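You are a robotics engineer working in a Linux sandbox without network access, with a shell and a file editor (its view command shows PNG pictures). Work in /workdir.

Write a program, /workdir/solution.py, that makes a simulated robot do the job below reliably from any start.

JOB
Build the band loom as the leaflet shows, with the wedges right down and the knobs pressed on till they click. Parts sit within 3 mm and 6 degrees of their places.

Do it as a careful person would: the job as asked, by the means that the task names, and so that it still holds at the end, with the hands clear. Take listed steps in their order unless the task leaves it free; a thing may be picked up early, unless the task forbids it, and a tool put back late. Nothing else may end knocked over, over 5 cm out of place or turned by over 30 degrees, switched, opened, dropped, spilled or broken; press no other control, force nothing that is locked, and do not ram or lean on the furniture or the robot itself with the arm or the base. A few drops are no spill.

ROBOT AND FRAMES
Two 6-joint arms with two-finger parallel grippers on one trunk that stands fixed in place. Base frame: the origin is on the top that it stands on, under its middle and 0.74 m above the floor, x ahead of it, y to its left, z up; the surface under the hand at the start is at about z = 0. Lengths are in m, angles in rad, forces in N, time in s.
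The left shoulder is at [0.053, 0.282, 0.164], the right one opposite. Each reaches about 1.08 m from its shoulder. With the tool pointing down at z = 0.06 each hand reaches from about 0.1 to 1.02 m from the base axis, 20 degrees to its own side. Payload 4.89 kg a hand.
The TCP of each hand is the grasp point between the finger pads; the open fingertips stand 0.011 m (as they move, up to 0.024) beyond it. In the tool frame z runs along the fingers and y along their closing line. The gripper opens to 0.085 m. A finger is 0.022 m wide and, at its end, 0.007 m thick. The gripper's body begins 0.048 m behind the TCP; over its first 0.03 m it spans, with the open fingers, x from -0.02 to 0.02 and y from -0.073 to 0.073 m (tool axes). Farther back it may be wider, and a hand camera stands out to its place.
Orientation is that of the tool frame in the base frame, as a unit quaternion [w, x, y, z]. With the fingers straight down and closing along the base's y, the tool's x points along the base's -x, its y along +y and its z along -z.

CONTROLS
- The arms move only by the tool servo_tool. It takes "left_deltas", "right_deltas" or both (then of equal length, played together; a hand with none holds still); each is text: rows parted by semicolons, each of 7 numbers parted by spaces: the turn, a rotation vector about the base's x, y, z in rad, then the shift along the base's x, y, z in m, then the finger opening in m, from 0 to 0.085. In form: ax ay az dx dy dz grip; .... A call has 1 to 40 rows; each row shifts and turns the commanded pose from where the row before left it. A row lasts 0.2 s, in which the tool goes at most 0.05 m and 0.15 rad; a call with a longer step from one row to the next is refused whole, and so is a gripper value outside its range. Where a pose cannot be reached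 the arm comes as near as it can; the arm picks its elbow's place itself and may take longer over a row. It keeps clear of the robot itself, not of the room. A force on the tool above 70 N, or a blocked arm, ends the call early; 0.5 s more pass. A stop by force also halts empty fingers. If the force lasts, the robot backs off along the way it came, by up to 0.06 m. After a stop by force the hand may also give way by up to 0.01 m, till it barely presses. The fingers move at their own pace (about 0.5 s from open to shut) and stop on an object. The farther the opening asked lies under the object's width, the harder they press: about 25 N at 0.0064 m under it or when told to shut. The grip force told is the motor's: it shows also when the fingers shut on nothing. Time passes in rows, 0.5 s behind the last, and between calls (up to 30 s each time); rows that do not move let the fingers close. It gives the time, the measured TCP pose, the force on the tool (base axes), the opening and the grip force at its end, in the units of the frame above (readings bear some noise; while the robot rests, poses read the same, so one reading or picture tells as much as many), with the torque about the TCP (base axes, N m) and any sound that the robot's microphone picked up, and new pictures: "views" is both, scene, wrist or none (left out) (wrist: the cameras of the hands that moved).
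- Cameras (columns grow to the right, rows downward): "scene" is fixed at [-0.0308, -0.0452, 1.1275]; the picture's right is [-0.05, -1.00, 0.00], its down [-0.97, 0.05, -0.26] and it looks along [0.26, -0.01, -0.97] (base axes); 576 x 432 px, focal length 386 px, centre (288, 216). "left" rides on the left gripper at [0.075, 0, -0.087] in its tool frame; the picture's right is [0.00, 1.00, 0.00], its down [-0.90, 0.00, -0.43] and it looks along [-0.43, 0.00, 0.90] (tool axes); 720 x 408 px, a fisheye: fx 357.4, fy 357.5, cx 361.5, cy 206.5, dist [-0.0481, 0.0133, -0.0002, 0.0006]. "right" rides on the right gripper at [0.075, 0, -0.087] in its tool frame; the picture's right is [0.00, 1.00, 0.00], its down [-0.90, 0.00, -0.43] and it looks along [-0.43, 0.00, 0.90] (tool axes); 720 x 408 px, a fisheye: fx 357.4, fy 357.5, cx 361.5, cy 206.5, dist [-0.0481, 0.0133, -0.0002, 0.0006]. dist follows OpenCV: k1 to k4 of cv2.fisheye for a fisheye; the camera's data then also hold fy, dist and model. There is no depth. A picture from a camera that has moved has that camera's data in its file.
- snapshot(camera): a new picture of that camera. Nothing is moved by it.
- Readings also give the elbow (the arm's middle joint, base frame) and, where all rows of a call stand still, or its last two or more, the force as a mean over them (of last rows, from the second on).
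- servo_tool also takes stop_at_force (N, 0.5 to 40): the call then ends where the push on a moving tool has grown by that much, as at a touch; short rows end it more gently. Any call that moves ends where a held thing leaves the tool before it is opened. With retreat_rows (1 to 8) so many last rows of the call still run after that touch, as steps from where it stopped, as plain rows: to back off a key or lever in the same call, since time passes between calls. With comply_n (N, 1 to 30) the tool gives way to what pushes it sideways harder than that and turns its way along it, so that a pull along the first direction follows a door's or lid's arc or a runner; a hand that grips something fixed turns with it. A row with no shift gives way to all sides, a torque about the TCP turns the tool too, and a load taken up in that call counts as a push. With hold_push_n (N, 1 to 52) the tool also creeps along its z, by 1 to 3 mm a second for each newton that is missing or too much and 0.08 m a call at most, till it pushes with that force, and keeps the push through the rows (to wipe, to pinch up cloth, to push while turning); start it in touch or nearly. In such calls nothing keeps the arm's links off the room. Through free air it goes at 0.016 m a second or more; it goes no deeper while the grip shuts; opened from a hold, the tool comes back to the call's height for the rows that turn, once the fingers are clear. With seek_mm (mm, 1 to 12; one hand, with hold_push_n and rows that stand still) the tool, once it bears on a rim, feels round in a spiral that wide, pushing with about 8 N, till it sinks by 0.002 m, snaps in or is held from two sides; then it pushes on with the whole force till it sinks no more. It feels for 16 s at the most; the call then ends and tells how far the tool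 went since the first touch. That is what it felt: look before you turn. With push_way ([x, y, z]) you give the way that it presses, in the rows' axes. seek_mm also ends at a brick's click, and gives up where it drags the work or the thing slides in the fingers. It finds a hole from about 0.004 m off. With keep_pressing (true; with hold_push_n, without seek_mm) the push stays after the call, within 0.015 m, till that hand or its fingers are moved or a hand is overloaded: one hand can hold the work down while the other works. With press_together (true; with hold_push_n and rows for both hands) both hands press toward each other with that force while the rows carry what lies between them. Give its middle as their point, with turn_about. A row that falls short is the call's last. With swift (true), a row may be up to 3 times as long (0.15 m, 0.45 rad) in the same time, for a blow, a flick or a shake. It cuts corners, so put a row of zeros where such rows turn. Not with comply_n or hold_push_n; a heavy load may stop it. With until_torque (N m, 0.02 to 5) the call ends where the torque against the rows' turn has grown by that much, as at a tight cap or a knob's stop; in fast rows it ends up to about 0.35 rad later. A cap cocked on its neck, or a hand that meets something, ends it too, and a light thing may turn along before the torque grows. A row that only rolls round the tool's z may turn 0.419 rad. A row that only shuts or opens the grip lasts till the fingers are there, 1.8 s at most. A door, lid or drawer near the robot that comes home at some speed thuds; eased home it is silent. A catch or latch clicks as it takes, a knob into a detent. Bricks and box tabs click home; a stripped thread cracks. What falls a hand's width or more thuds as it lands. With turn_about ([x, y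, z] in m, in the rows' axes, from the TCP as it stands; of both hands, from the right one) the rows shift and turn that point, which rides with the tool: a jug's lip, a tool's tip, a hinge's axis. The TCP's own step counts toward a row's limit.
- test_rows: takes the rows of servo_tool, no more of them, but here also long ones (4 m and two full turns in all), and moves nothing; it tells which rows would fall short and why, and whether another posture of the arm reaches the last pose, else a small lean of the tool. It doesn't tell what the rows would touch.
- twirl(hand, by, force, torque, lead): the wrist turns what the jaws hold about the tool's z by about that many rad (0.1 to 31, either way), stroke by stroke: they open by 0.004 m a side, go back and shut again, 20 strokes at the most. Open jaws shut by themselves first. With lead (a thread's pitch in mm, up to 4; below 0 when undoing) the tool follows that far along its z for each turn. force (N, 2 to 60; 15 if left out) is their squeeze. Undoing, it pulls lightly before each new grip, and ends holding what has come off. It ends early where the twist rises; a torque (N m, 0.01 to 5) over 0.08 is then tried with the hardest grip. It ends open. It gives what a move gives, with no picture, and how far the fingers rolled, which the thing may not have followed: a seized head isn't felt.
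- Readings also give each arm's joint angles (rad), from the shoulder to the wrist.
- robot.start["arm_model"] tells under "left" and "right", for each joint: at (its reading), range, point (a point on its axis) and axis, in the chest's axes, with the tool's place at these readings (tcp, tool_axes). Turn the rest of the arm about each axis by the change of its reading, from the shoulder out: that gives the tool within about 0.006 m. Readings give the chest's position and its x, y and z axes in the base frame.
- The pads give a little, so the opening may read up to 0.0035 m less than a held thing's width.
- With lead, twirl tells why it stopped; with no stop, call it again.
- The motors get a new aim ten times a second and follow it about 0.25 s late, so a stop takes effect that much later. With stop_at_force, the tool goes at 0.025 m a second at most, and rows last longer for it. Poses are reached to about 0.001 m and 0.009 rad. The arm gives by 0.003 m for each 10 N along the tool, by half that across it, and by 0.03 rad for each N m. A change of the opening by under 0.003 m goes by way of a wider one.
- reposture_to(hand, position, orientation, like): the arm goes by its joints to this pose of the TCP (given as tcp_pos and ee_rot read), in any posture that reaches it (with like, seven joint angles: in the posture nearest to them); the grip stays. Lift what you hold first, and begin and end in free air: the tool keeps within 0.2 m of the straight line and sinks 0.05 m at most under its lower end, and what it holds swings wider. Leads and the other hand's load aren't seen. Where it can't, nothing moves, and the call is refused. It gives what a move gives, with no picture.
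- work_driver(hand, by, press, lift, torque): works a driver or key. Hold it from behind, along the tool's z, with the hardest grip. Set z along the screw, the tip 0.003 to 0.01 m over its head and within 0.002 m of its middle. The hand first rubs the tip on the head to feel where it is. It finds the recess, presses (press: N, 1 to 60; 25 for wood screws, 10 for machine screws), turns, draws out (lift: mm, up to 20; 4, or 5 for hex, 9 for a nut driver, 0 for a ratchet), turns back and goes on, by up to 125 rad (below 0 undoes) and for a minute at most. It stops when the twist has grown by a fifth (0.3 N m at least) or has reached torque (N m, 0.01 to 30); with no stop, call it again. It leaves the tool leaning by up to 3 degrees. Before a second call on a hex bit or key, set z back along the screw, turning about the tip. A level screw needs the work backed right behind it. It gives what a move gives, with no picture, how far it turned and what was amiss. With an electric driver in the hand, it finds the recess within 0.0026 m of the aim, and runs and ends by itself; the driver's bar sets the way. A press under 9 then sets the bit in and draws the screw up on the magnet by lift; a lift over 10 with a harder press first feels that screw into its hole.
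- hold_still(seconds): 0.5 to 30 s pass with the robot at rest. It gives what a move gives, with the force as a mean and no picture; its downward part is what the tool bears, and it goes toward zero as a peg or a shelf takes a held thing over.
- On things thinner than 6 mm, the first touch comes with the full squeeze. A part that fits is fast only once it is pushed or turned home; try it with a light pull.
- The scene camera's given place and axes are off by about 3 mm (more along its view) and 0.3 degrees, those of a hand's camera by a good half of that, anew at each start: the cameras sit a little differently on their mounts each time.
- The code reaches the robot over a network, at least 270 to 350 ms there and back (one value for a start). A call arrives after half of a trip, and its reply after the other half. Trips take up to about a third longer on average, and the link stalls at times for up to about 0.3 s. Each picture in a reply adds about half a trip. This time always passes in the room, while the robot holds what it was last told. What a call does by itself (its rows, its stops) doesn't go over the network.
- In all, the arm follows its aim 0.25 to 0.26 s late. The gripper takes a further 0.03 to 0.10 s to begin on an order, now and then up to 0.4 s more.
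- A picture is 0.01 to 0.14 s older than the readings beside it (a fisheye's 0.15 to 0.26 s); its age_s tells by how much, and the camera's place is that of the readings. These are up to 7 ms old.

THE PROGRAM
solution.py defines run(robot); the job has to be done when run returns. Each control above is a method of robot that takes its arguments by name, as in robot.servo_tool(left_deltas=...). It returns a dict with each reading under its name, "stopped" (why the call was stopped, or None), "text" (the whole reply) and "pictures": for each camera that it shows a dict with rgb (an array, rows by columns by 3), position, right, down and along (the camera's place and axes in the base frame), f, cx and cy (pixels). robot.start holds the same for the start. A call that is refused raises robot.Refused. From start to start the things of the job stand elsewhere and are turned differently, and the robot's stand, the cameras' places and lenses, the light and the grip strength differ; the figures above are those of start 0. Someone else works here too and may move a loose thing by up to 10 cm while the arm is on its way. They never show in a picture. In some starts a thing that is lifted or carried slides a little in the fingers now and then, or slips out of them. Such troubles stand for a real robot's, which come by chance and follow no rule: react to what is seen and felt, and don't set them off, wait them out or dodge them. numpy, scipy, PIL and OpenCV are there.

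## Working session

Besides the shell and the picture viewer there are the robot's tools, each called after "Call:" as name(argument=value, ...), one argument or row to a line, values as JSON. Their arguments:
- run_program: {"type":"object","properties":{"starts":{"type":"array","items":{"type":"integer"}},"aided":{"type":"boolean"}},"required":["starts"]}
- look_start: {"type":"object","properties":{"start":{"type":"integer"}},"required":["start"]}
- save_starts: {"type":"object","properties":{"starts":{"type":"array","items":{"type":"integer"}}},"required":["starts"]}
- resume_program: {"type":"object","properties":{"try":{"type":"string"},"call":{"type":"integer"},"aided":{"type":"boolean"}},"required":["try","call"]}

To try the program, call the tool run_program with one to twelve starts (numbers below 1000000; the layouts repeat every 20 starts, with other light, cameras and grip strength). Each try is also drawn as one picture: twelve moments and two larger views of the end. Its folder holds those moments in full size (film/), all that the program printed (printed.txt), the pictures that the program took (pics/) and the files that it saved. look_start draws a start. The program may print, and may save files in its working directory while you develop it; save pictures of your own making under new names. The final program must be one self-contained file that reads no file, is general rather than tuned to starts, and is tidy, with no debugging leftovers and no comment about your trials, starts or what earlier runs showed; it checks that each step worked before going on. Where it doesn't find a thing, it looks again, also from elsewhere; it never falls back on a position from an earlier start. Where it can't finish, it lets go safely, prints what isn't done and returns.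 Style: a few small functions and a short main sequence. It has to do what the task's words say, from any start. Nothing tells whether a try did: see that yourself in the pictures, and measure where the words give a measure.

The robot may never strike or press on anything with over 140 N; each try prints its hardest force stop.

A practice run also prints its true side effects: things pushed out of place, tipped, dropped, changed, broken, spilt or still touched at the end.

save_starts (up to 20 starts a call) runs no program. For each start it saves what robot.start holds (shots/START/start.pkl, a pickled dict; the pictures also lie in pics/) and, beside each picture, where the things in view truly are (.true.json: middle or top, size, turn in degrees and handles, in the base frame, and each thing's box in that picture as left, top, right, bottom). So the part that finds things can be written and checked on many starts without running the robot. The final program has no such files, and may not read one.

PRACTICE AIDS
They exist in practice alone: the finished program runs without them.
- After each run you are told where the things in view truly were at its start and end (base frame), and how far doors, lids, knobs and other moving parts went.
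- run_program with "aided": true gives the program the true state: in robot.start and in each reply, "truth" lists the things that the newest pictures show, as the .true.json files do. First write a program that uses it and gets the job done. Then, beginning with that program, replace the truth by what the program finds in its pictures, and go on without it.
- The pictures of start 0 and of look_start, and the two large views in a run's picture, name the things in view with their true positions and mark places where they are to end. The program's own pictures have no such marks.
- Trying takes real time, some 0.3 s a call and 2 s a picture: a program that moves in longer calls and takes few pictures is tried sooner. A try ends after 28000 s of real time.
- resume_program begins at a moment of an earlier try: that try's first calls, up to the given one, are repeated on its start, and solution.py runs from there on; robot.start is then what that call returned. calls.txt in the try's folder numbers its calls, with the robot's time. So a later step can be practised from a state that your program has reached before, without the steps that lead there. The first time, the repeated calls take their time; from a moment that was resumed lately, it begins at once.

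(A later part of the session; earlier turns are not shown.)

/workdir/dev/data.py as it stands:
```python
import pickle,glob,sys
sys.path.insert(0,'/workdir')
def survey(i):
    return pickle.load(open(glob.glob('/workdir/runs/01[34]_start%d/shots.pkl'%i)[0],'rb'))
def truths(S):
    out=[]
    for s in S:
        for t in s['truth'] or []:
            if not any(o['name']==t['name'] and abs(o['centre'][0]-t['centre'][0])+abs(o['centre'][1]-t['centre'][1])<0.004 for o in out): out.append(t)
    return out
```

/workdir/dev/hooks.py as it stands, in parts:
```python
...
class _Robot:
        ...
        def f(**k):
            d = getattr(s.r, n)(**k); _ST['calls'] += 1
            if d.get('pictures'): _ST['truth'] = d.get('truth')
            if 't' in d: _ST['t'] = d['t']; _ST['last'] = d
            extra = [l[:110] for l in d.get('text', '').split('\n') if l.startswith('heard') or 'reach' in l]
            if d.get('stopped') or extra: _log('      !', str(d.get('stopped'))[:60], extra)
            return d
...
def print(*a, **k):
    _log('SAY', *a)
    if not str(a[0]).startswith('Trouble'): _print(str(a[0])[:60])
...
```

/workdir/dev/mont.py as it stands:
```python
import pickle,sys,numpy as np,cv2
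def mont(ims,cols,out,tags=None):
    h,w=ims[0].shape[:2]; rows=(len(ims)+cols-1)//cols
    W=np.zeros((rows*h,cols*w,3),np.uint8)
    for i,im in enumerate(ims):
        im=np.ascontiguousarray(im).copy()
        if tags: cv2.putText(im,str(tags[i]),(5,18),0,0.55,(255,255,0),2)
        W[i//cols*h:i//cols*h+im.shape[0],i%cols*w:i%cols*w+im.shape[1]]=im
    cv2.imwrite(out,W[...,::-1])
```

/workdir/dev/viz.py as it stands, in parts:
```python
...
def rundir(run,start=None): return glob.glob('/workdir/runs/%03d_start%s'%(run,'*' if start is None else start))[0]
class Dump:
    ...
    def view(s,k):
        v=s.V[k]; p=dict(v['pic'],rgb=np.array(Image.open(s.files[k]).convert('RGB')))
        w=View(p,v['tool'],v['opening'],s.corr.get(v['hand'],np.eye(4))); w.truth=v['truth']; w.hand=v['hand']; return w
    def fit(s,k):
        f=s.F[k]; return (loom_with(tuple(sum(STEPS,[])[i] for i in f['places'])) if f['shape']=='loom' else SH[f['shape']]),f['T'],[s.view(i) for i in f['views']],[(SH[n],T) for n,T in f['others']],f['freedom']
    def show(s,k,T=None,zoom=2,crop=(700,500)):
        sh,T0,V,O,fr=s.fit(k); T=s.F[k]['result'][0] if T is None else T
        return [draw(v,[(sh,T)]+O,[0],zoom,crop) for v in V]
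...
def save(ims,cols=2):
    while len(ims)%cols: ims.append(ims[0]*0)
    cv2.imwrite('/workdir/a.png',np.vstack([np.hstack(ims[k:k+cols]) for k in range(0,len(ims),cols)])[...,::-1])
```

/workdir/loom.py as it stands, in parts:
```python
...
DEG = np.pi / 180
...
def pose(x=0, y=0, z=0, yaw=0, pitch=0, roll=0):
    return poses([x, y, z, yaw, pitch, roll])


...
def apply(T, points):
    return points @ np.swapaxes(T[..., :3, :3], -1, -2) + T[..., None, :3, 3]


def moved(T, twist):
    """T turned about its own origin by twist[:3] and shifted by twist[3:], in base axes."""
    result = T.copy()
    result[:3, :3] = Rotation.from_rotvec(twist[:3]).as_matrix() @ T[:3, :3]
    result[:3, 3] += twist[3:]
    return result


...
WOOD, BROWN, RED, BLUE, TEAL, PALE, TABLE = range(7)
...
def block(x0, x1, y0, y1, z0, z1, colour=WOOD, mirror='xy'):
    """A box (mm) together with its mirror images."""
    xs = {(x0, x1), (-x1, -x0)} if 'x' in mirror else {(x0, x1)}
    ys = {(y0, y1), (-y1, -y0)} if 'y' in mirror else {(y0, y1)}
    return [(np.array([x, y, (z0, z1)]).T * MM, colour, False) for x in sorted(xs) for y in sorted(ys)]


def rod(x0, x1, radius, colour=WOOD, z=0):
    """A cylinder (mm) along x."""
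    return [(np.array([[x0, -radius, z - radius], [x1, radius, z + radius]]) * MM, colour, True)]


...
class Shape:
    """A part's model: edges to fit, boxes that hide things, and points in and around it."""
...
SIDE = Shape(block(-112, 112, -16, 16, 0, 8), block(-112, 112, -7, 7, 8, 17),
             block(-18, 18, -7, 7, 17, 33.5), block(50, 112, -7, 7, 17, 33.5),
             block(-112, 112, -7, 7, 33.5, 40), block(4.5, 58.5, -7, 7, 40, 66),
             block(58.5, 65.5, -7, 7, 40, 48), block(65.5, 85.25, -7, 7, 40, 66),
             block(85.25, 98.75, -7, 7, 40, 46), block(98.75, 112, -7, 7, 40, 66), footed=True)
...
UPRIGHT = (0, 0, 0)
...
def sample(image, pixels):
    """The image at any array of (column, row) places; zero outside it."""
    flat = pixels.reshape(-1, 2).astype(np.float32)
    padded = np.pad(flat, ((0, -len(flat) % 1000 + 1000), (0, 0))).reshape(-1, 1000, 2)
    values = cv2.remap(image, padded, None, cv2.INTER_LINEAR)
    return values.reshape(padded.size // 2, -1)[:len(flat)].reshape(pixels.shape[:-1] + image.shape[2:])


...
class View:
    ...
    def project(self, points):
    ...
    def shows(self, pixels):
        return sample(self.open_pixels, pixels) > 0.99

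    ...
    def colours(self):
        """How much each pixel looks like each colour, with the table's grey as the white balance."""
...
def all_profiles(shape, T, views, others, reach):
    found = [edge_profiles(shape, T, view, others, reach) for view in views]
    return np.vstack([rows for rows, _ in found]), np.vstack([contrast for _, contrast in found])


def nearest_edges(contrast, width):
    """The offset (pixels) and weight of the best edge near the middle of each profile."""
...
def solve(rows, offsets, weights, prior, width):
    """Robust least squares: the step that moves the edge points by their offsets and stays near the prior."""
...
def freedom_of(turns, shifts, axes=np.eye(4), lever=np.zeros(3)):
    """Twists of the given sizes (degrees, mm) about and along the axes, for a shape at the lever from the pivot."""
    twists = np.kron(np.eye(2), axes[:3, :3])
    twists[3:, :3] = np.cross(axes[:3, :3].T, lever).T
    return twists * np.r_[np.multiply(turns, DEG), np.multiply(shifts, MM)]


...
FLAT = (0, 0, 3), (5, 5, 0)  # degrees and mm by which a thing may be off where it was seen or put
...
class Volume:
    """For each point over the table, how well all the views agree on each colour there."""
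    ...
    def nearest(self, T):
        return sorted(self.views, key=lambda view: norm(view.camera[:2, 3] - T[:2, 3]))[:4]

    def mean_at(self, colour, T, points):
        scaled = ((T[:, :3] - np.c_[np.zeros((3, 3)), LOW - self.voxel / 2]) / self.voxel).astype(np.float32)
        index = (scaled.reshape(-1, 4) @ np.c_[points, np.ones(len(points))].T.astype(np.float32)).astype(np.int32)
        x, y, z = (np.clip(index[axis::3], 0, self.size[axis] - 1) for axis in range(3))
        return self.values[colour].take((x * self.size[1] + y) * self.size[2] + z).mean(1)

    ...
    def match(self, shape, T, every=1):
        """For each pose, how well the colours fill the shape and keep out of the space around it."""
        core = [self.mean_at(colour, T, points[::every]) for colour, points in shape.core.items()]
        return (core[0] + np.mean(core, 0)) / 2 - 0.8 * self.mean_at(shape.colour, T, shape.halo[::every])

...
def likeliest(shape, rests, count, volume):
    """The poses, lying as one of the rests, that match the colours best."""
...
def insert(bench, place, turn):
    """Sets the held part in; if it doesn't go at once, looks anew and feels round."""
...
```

View /workdir/a.png

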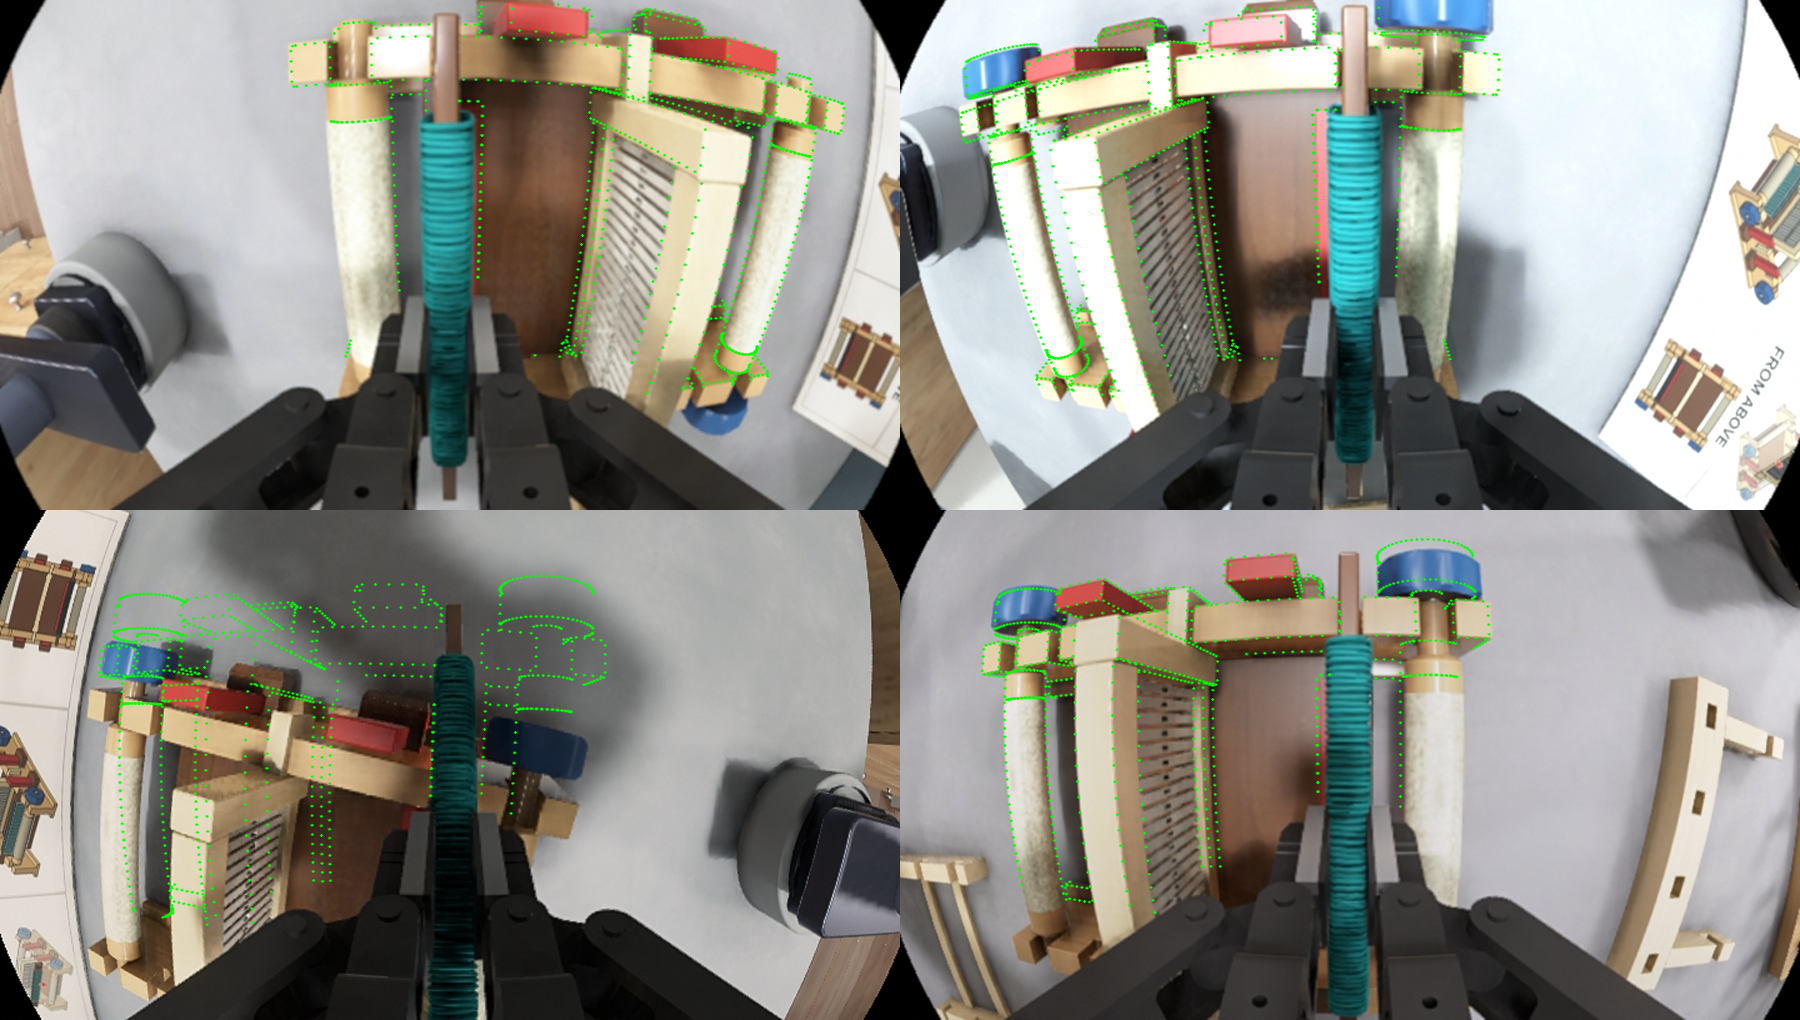

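```bash
cd /workdir && grep -A40 -m1 "PICK shuttle" runs/023_start62/log.txt | grep -v "notch\|  !" | cut -c1-110; grep -h -A45 "PICK heddle" runs/023_start6[0-4]/log.txt runs/023_start74/log.txt| awk '/PICK heddle/{p=1} /PICK shuttle|ASIDE/{p=0} p' | grep "PICK\|push\|is_in\|hand" | cut -c1-90; grep -h bring runs/023*/log.txt | awk '{print $5,$6,$7,$8}' > /tmp/b.txt; python3 -c "
import numpy as np; b=np.loadtxt('/tmp/b.txt'); print(len(b),b.std(0).round(2),np.percentile(abs(b),95,axis=0))"
```

```text
[225] PICK shuttle right at 339 -451 0 lean 20 cost 6.2 t=621 cpu=129
[228]     fit#74 pick shuttle v60 q0.42 n82 d 0.2 1.1 0.0 / 0.0 0.0 0.3 err -0 -0 -0
[230]     push 40 left 1.2 f -0.3 -0.2 -1.2
[231]     grip 0 -> 10.9
[233]   insert 0 -62 46
[234]     fit#75 loom_f loom v61 q0.37 n901 d 1.0 1.5 0.0 / 0.0 0.0 0.1 err -2 -3 0
[235]     bring 6.6 -3.2 -2.3 1.3 0.5 -2.1
[236]     push 29 left 25.2 f 0.5 0.6 0.5
[237]     bring 1.9 0.9 4.7 0.2 -0.4 0.0
[238]     fit#78 loom_f loom v62 q0.38 n838 d 0.1 -0.1 0.0 / 0.0 0.0 0.1 err -2 -2 0
[239]     bring 1.9 0.9 4.7 -0.0 -1.1 0.0
[240]     push 27 left 23.5 f 0.2 -0.4 0.6
[241]     bring -3.8 1.2 -4.4 -0.1 0.6 0.3
[242]     fit#81 loom_f loom v63 q0.38 n863 d -0.2 -0.3 0.0 / 0.0 0.0 -0.0 err -2 -2 0
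[243]     bring -3.4 1.1 -2.1 -0.6 0.1 0.3
[244]     push 27 left 22.6 f 0.2 -1.0 1.1
[245]     bring 4.4 0.8 -3.5 -0.4 0.0 0.3
[246]     fit#84 loom_f loom v64 q0.37 n847 d 0.2 0.5 0.0 / 0.0 0.0 -0.1 err -2 -3 0
[247]     bring 4.4 0.8 -4.1 0.2 -0.5 0.5
[248]     push 26 left 22.4 f 0.2 0.1 0.1
[249]     bring -0.3 5.0 2.9 -0.5 -0.8 0.4
[250]     fit#87 loom_f loom v65 q0.37 n837 d 0.0 -0.0 0.0 / 0.0 0.0 -0.1 err -2 -3 0
[251]     bring -0.3 5.0 1.5 -0.1 -0.7 0.6
[252]     push 26 left 22.3 f -0.1 -1.6 2.5
[253]     bring -3.2 5.1 8.1 -0.3 -0.1 0.2
[254]     fit#90 hand shuttle v66 q0.38 n54 d 0.6 -0.3 0.4 / -0.1 0.1 0.3 err -0 -0 0
[270] PICK heddle left at 226 261 8 lean 20 cost 2.4 t=674 cpu=139
[274]     push 40 left 0.3 f -0.9 -1.0 0.2
[279]       ! stopped in row 7 (left hand): the force on the tool changed  []
[279]     push 36 left 27.6 f -0.6 0.5 0.0
[283]       ! stopped in row 8 (left hand): the force on the tool changed  []
[283]     push 34 left 25.4 f 0.0 0.0 -0.6
[287]       ! stopped in row 7 (left hand): the force on the tool changed  []
[287]     push 35 left 26.5 f 0.2 -0.5 0.1
[291]       ! stopped in row 8 (left hand): the force on the tool changed  []
[291]     push 34 left 26.1 f 0.2 -0.6 0.2
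[295]       ! stopped in row 8 (left hand): the force on the tool changed  []
[295]     push 35 left 25.6 f -0.2 -0.2 0.7
[297]     fit#127 hand heddle v76 q0.47 n40 d -2.0 -0.7 0.6 / -0.0 1.8 0.4 err 1 0 0
[299]       ! stopped in row 5 (left hand): the force on the tool changed  []
[213] PICK heddle left at 334 379 8 lean 0 cost 1.9 t=597 cpu=127
[217]     push 40 left 1.6 f 0.3 0.8 -0.4
[222]       ! stopped in row 18 (left hand): the force on the tool changed []
[222]     push 36 left 4.9 f -0.7 -0.7 0.0
[225]   is_in heddle True 0.5 0.2
[213] PICK heddle left at 314 290 8 lean 0 cost 0.8 t=593 cpu=126
[217]     push 40 left 0.1 f -0.2 -0.5 -0.6
[222]       ! stopped in row 18 (left hand): the force on the tool changed []
[222]     push 35 left 3.8 f -0.2 -0.6 0.9
[225]   is_in heddle True 0.7 0.2
[278] PICK heddle left at 296 303 8 lean 0 cost 1.8 t=800 cpu=161
[282]     push 40 left 3.1 f -0.2 -0.1 0.2
[290] PICK heddle left at 297 302 8 lean 0 cost 1.8 t=835 cpu=166
[294]     push 40 left 0.8 f 1.2 -0.2 -0.3
[299]       ! stopped in row 6 (left hand): the force on the tool changed  []
[299]     push 35 left 28.0 f -0.2 1.1 0.0
[303]       ! stopped in row 17 (left hand): the force on the tool changed []
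[303]     push 34 left 3.7 f 2.1 1.7 -0.2
[306]   is_in heddle True 0.3 0.4
[194] PICK heddle left at 266 359 8 lean 20 cost 2.0 t=546 cpu=123
[198]     push 40 left 0.6 f -0.6 -0.1 0.2
[203]       ! stopped in row 5 (left hand): the force on the tool changed  []
[203]     push 34 left 29.2 f -0.3 -0.4 1.0
[207]       ! stopped in row 5 (left hand): the force on the tool changed  []
[207]     push 33 left 28.8 f -0.8 -0.7 0.0
[211]       ! stopped in row 17 (left hand): the force on the tool changed []
[211]     push 33 left 2.3 f -0.8 0.9 1.2
[214]   is_in heddle True 0.5 0.2
[266] PICK heddle right at 223 -43 8 lean 0 cost 0.8 t=780 cpu=189
[270]     push 40 left 0.8 f 0.0 0.5 0.2
[275]       ! stopped in row 7 (right hand): the force on the tool changed []
[275]     push 35 left 28.0 f 0.5 -0.2 -0.4
[279]       ! stopped in row 5 (right hand): the force on the tool changed []
[279]     push 34 left 30.2 f 1.1 -1.1 -0.6
[283]       ! stopped in row 7 (right hand): the force on the tool changed []
[283]     push 34 left 26.3 f 0.7 -0.9 1.1
[287]       ! stopped in row 5 (right hand): the force on the tool changed []
[287]     push 33 left 28.0 f 0.8 -0.7 1.0
[291]       ! stopped in row 6 (right hand): the force on the tool changed []
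[291]     push 34 left 26.5 f -0.7 0.2 0.2
[293]     fit#114 hand heddle v76 q0.65 n47 d 3.3 0.5 1.2 / -0.0 -0.6 -0.4 err -1 2 1
[295]       ! stopped in row 17 (right hand): the force on the tool change []
700 [3.74 0.67 0.65 0.62] [7.3 1.3 1.3 1.2]
```

```bash
cd /workdir && for s in 60 61 62 63 64 74 77 68; do echo "== $s"; awk '/PICK shuttle/{exit} /insert/{if(n)printf "%s%d ", k,n; n=0} /PICK/{if(n)printf "%s%d ", k,n; n=0; k=substr($3,1,2)} /loom_f/{n++} END{if(n)printf "%s%d", k,n; print ""}' runs/023_start$s/log.txt; done; sed -n '/^\[36\]/,$p' runs/023_start68/log.txt | grep -v "fit#.*locate\|search" | head -42 | cut -c1-120; grep "search side\|ASIDE\|site" runs/023_start77/log.txt | head -8;  grep -B1 -A3 "beam is not where\|met something on their\|knob does not sit" runs/023_start63/log.txt | cut -c1-120 | head -40
```

```text
== 60
si1 si1 we1 we1 we1 we1 be6 be10 kn1 kn1 he7
== 61
si1 si2 we1 we1 we1 we1 be1 be1 kn1 kn1 he1
== 62
si1 si2 we1 we1 we1 we1 be1 be1 kn1 kn1 he1
== 63
si1 si2 we1 we1 we1 we1 be1 be1 kn1 kn1 kn1 he2
== 64
si1 si1 we1 we1 we1 we1 be1 be1 kn1 kn1 he3
== 74
si1 si1 we1 we1 we1 we1 be5 be6 kn1 kn1 he6
== 77
si1
== 68
si1
[38]   search side q0.61 n986 at 247 -61 0 err -1 -1 0
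[38]   search side q0.23 n898 at 353 572 16 err 180 357 -22
[45]   search side q0.14 n1056 at 326 569 16 err 153 355 -22
[45] site 76 8 -5
[45] ASIDE knob
[55] ASIDE knob
[90] ASIDE side
[97]   search side q0.13 n1287 at 355 507 16 err 181 357 -22
[159]     fit#44 pick beam v44 q0.27 n188 d 0.9 1.5 0.1 / -0.1 0.0 1.3 err -1 -1 -2
[159] SAY Trouble: the beam is not where it was.
[160]     grip 36 -> 35.7
[167]     fit#45 locate shuttle v45,46,47 q0.59 n307 d -0.6 -0.2 0.0 / 0.0 0.0 0.0 err -2 -1 0
[167]     fit#46 locate beam cradle v45,46,47 q0.61 n914 d 0.5 0.4 -0.0 / 0.0 0.0 -0.0 err -1 -3 -1
--
[169]     fit#47 pick beam v48 q0.28 n191 d 0.4 0.2 0.0 / -0.0 -0.0 0.4 err -2 -1 -2
[169] SAY Trouble: the beam is not where it was.
[170]     grip 36 -> 36.5
[177]     fit#48 locate shuttle v50,51,49 q0.55 n304 d -0.2 -0.0 0.0 / 0.0 0.0 -0.1 err -2 -1 0
[177]     fit#49 locate beam cradle v50,49,51 q0.57 n900 d -0.0 -0.3 0.0 / 0.0 0.0 0.0 err -1 -2 -1
--
[194]     push 40 left 3.2 f -0.6 0.8 -0.5
[194] SAY Trouble: the fingers met something on their way to the knob.
[195]     grip 51 -> 51.3
[203]     fit#57 locate loom v57,58,56 q0.53 n2252 d -0.7 0.4 0.0 / 0.0 0.0 0.3 err -1 -1 0
[203]     fit#58 locate knob v57,56,58 q0.58 n288 d -0.0 0.6 -0.4 / 0.0 -0.0 -0.0 err -1 -1 0
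--
[217]     fit#66 sits knob v62 q0.15 n79 d -1.0 -0.4 -0.1 / 0.0 -0.0 0.0 err 10 -53 44
[217] SAY Trouble: the knob does not sit in its place.
[224]     fit#67 locate loom v65,63,64 q0.41 n3101 d -0.6 -0.5 0.0 / 0.0 0.0 0.1 err -2 0 0
[224]     fit#68 locate knob v63,65,64 q0.59 n320 d 0.0 -0.0 0.1 / -0.1 0.0 0.0 err -1 -1 0
[224]   search knob q0.63 n342 at 292 146 8 err -0 -1 0
--
[282]     push 40 left 3.1 f -0.2 -0.1 0.2
[282] SAY Trouble: the fingers met something on their way to the heddle.
[283]     grip 32 -> 32.4
[290]     fit#89 locate wedge rack v79,80,78 q0.70 n509 d 0.6 -2.0 -0.0 / 0.0 0.0 -0.4 err -1 -1 -0
[290]   search heddle q0.49 n975 at 297 302 8 err -1 -0 -0
```

```bash
cd /workdir && grep -B1 "loom is not where" runs/023_start60/log.txt runs/023_start74/log.txt | grep fit | cut -c1-130; grep "search side\|ASIDE\|site\|PICK\|wall" runs/023_start68/log.txt | head -14 | cut -c1-110; grep -B12 "PICK shuttle" runs/023_start64/log.txt | tail -5 | cut -c1-120; rm -f a.png; cat > /tmp/v.py <<'E'
import sys; sys.path.insert(0,'/workdir/dev')
from viz import *
A=Dump(rundir(23,77));B=Dump(rundir(23,63))
ims=[cv2.resize(A.view(k).picture['rgb'],(600,340)) for k in (1,2,3,4,5,6,7,8,9)]
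print([(A.V[k]['hand'],np.round(A.V[k]['pic']['position'],2).tolist()) for k in range(10)])
ims+=[B.show(44,zoom=2,crop=(600,340))[0],B.show(47,zoom=2,crop=(600,340))[0],B.show(66,zoom=1.5,crop=(600,340))[0]]
save(ims,3)
E
OMP_NUM_THREADS=1 python3 /tmp/v.py
```

```text
runs/023_start60/log.txt-[334]     fit#148 inspec loom v84,85,86 q0.28 n4149 d -2.1 -1.1 0.0 / 0.0 0.0 -0.2 err 1 0 0
runs/023_start60/log.txt-[441]     fit#185 loom_f loom v124 q0.28 n926 d -0.2 -0.7 0.0 / 0.0 0.0 0.2 err 2 -2 0
runs/023_start60/log.txt-[584]     fit#241 loom_f loom v169 q0.30 n851 d 0.1 -0.6 -0.0 / 0.0 0.0 0.4 err 2 -2 0
runs/023_start74/log.txt-[346]     fit#152 loom_f loom v89 q0.29 n882 d -0.3 -0.5 -0.0 / 0.0 0.0 0.1 err -1 3 0
[4] wall -0.876
[25] wall -0.878
[38]   search side q0.66 n1309 at 119 -232 -1 err -0 -2 -1
[38]   search side q0.69 n1524 at 293 -420 0 err -1 -2 0
[38] site 18 50 73
[38] ASIDE knob
[38] PICK knob right at 421 -250 8 lean 44 cost 4.8 t=130 cpu=83
[47] PICK base right at 295 -259 0 lean 0 cost 1.5 t=184 cpu=84
[56] ASIDE knob
[56] PICK knob right at 436 -135 8 lean 45 cost 5.4 t=202 cpu=87
[66] PICK side right at 293 -420 0 lean 20 cost 3.7 t=236 cpu=90
[81] ASIDE side
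[87]   search side q0.68 n1285 at 119 -232 0 err -0 -2 0
[87] ASIDE side
[212]     grip 32 -> 31.6
[214]     fit#74 mount loom v57 q0.51 n569 d 0.2 -0.3 0.0 / 0.0 0.0 -0.2 err -0 1 0
[214]     fit#75 sits heddle v57 q0.52 n87 d -0.4 0.0 0.2 / -0.1 0.0 0.1 err 1 -0 0
[214]   is_in heddle True 0.5 0.2
[214] PICK shuttle right at 227 -398 0 lean 20 cost 8.7 t=588 cpu=127
[('right', [0.47, -0.3, 0.49]), ('right', [0.47, -0.34, 0.49]), ('right', [0.45, -0.33, 0.49]), ('right', [0.47, -0.32, 0.49]), ('right', [0.41, -0.27, 0.49]), ('right', [0.47, -0.24, 0.49]), ('left', [0.47, 0.42, 0.49]), ('left', [0.35, 0.3, 0.49]), ('left', [0.47, 0.16, 0.49]), ('left', [0.33, 0.08, 0.49])]
```

View /workdir/a.png

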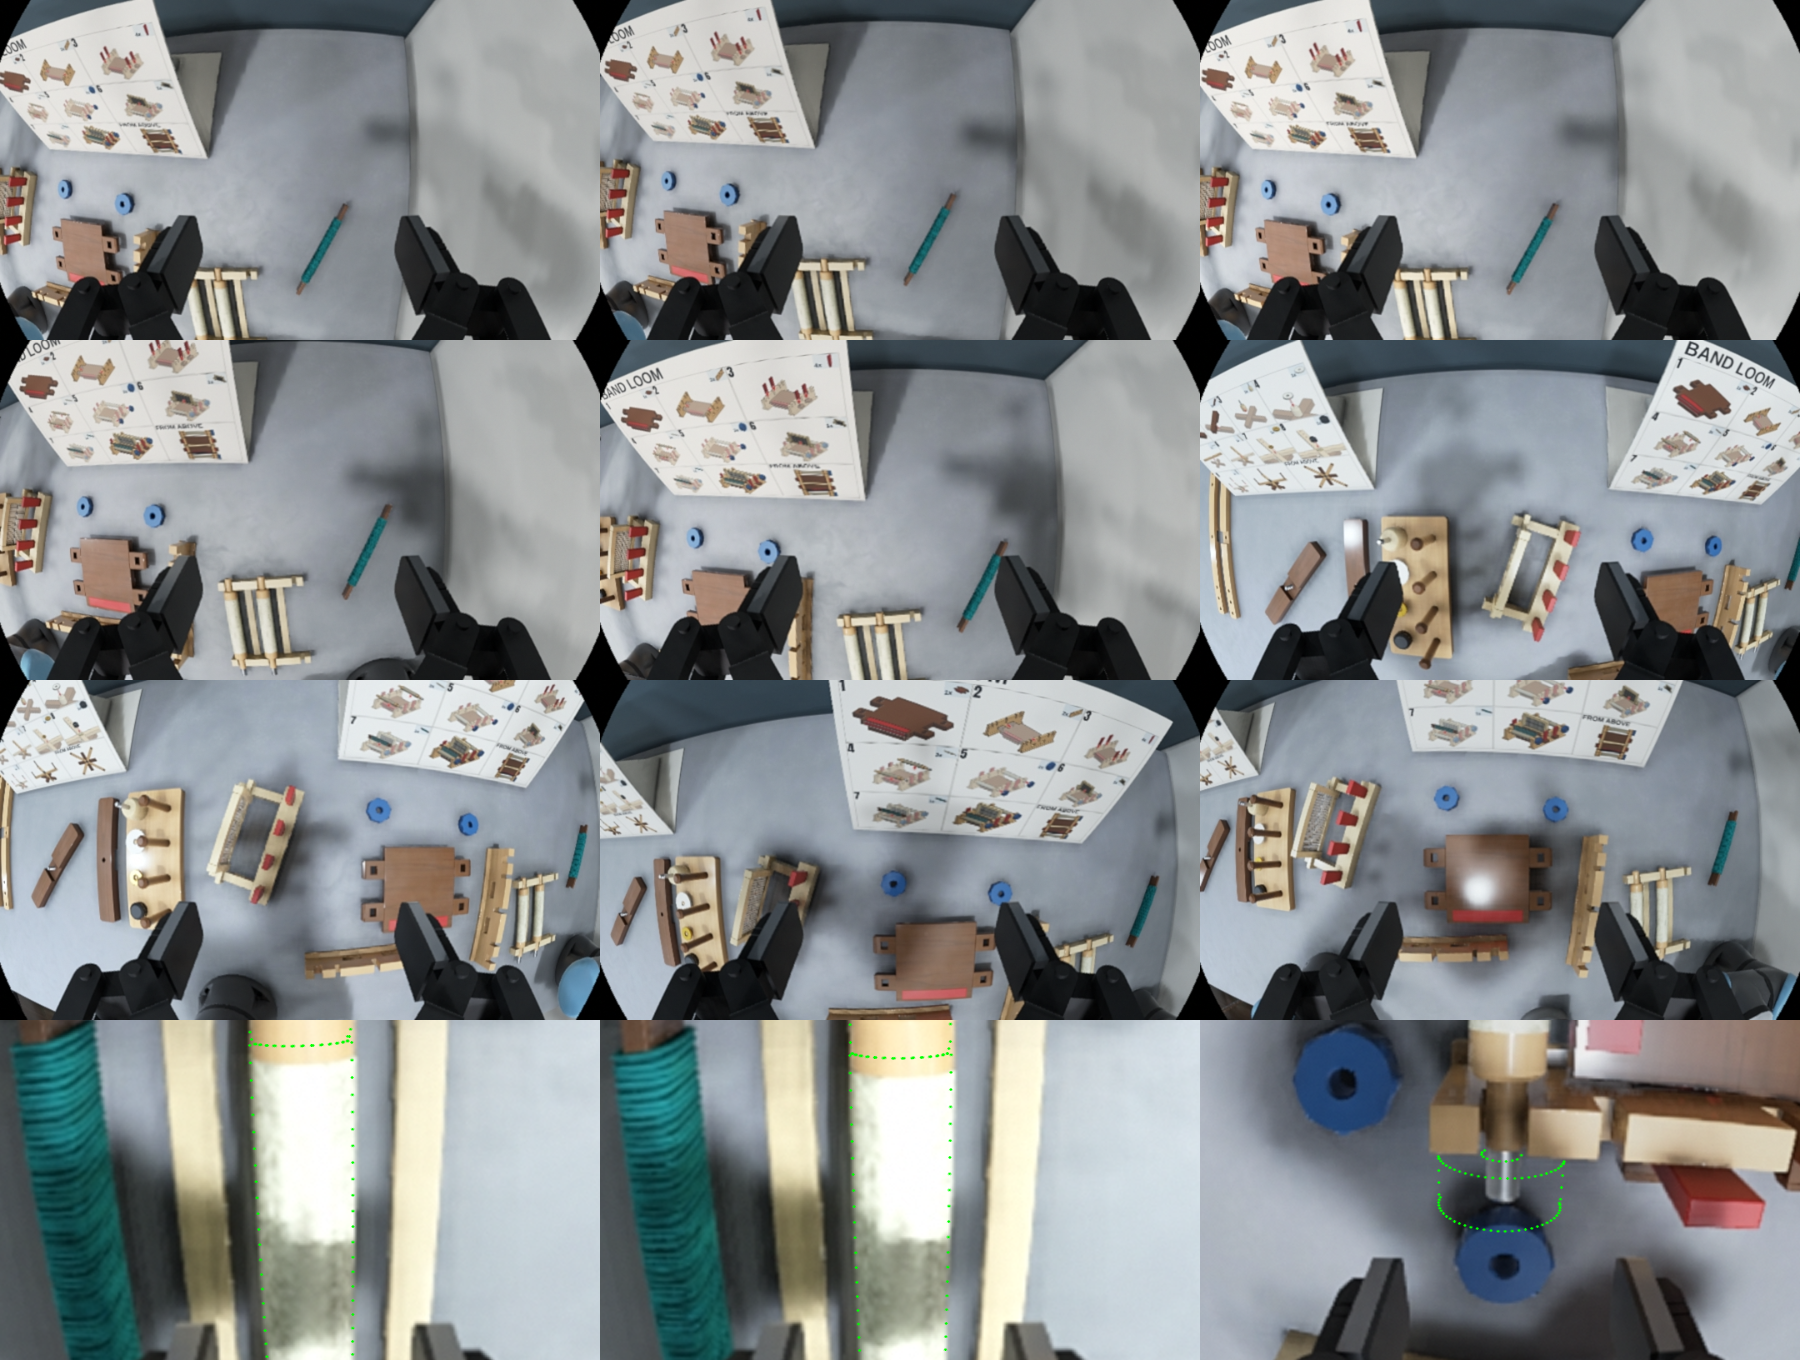

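```bash
cd /workdir && rm -f a.png; cat > /tmp/v.py <<'E'
import sys; sys.path.insert(0,'/workdir/dev')
from viz import *
A=Dump(rundir(23,77)); V=[A.view(k) for k in range(1,16)]
T=pose(.173,.182,0,94*DEG); vol=Volume(V)
print('match',vol.match(SIDE,T[None]),[vol.mean_at(c,T[None],SIDE.core[WOOD]).round(2) for c in range(6)],vol.mean_at(WOOD,T[None],SIDE.halo))
print(fit(SIDE,T,vol.nearest(T),[],freedom_of(*FLAT))[1:])
P=apply(T,SIDE.core[WOOD])
for v in V:
    px=v.project(P); s=v.shows(px)
    if s.sum()>10: print(s.sum(),[sample(v.colours[c],px[s]).mean().round(2).item() for c in (WOOD,BROWN,TABLE)],np.median(sample(v.picture['rgb'],px[s]),0))
C=likeliest(SIDE,[UPRIGHT],10,vol); print(np.round(C[:,:2,3],2).tolist(),vol.match(SIDE,C).round(2))
E
OMP_NUM_THREADS=1 python3 /tmp/v.py &
cat > /tmp/dims.py <<'E'
import sys; sys.path.insert(0,'/workdir/dev')
from viz import *
def data(name,who,n):
    out=[]
    for st in (60,61,62,63,64,74):
        D=Dump(rundir(23,st)); ks=[k for k,f in enumerate(D.F) if f['shape']==name and f['who'] in who and f['result'][1]>.26]
        for k in ks[:n]: s,T,V,O,fr=D.fit(k); out.append((D.F[k]['result'][0],V,O))
    return out
def tune(mk,P,DATA):
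    fr=freedom_of([.3]*3,[1,1,.5])
    def q(P):
        s=mk(**P); tot=[]
        for T,V,O in DATA:
            step=np.zeros(6)
            for width in (2.,1.):
                rows,c=all_profiles(s,moved(T,fr@step),V,O,5); o,w=nearest_edges(c,width); ch=solve(rows@fr,o,w/4,-step,width); step=step+ch
            tot.append((w*np.exp(-.5*((o-rows@fr@ch)/.7)**2)).mean())
        return np.mean(tot)
    best=q(P); print(round(best,3))
    for d in (1,.4):
        for k in P:
            for sg in (1,-1):
                while True:
                    Q=dict(P); Q[k]=round(Q[k]+sg*d,1); v=q(Q)
                    if v>best+.001: best,P=v,Q
                    else: break
        print(d,round(best,3),P,flush=True)
tune(lambda y,r,r2,j,e: Shape(rod(-y,y,r,PALE),rod(-64,-y,r2),rod(y,64,r2),rod(-e,-64,j),rod(64,e,j),rod(e,101,5,None)),dict(y=51.5,r=11.2,r2=11,j=6,e=85.5),data('beam',('pick','sits'),4))
tune(lambda y,r,t,z0,z1,top: Shape(rod(-y,y,r,TEAL,r),rod(-y,y,r,TEAL,top-r),block(-y,y,-r+.1,r-.1,r,top-r,TEAL),block(y,85,-t,t,z0,z1,BROWN)),dict(y=59.5,r=5.9,t=2.6,z0=1,z1=25,top=27.2),data('shuttle',('pick','hand','sits'),3))
E
OMP_NUM_THREADS=1 timeout 550 python3 /tmp/dims.py; wait
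```

```text
0.54
1 0.561 {'y': 50.5, 'r': 11.2, 'r2': 11, 'j': 6, 'e': 85.5}
match [0.26277965] [array([0.47], dtype=float32), array([0.43], dtype=float32), array([0.01], dtype=float32), array([-0.], dtype=float32), array([-0.], dtype=float32), array([0.02], dtype=float32)] [0.25398952]
(np.float64(0.6150040681054595), 1164)
52 [0.7400000095367432, 0.47999998927116394, 0.0] [120.   94.5  75.5]
72 [0.5600000023841858, 0.6100000143051147, 0.0] [106.   82.   62.5]
40 [0.3100000023841858, 0.8199999928474426, 0.0] [104.5  60.5  41.5]
56 [0.5199999809265137, 0.5699999928474426, 0.0] [119.5  90.5  73. ]
27 [0.17000000178813934, 0.6800000071525574, 0.0] [123.  81.  67.]
67 [0.5600000023841858, 0.5400000214576721, 0.0] [132.  98.  79.]
29 [0.27000001072883606, 0.6899999976158142, 0.0] [134.  90.  73.]
11 [0.6299999952316284, 0.5699999928474426, 0.0] [111.  82.  59.]
[[0.25, -0.06], [0.25, -0.05], [0.25, -0.05], [0.26, -0.06], [0.17, -0.19], [0.35, 0.51], [0.35, 0.52], [0.34, 0.52], [0.34, 0.55], [0.36, 0.53]] [0.66 0.61 0.59 0.58 0.51 0.5  0.5  0.49 0.49 0.48]
0.4 0.592 {'y': 50.5, 'r': 11.6, 'r2': 11.4, 'j': 6, 'e': 85.5}
0.521
1 0.592 {'y': 59.5, 'r': 6.9, 't': 2.6, 'z0': 2, 'z1': 26, 'top': 26.2}
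0.4 0.682 {'y': 59.5, 'r': 6.5, 't': 3.0, 'z0': 2, 'z1': 26, 'top': 26.6}
```

```bash
cd /workdir; ls; wc -l src/*.py
```

```text
__pycache__
b.png
b0.png
b1.png
b2.png
dev
layouts.py
loom.py
m0.png
m1.png
o1.txt
o2.txt
pics
runs
shots
solution.py
src
start0
  110 src/a_geometry.py
  147 src/b_shapes.py
   89 src/c_view.py
  103 src/d_fit.py
  130 src/e_search.py
  182 src/f_reach.py
  164 src/g_plan.py
   88 src/h_arm.py
  215 src/i_bench.py
  293 src/j_job.py
 1521 total
```

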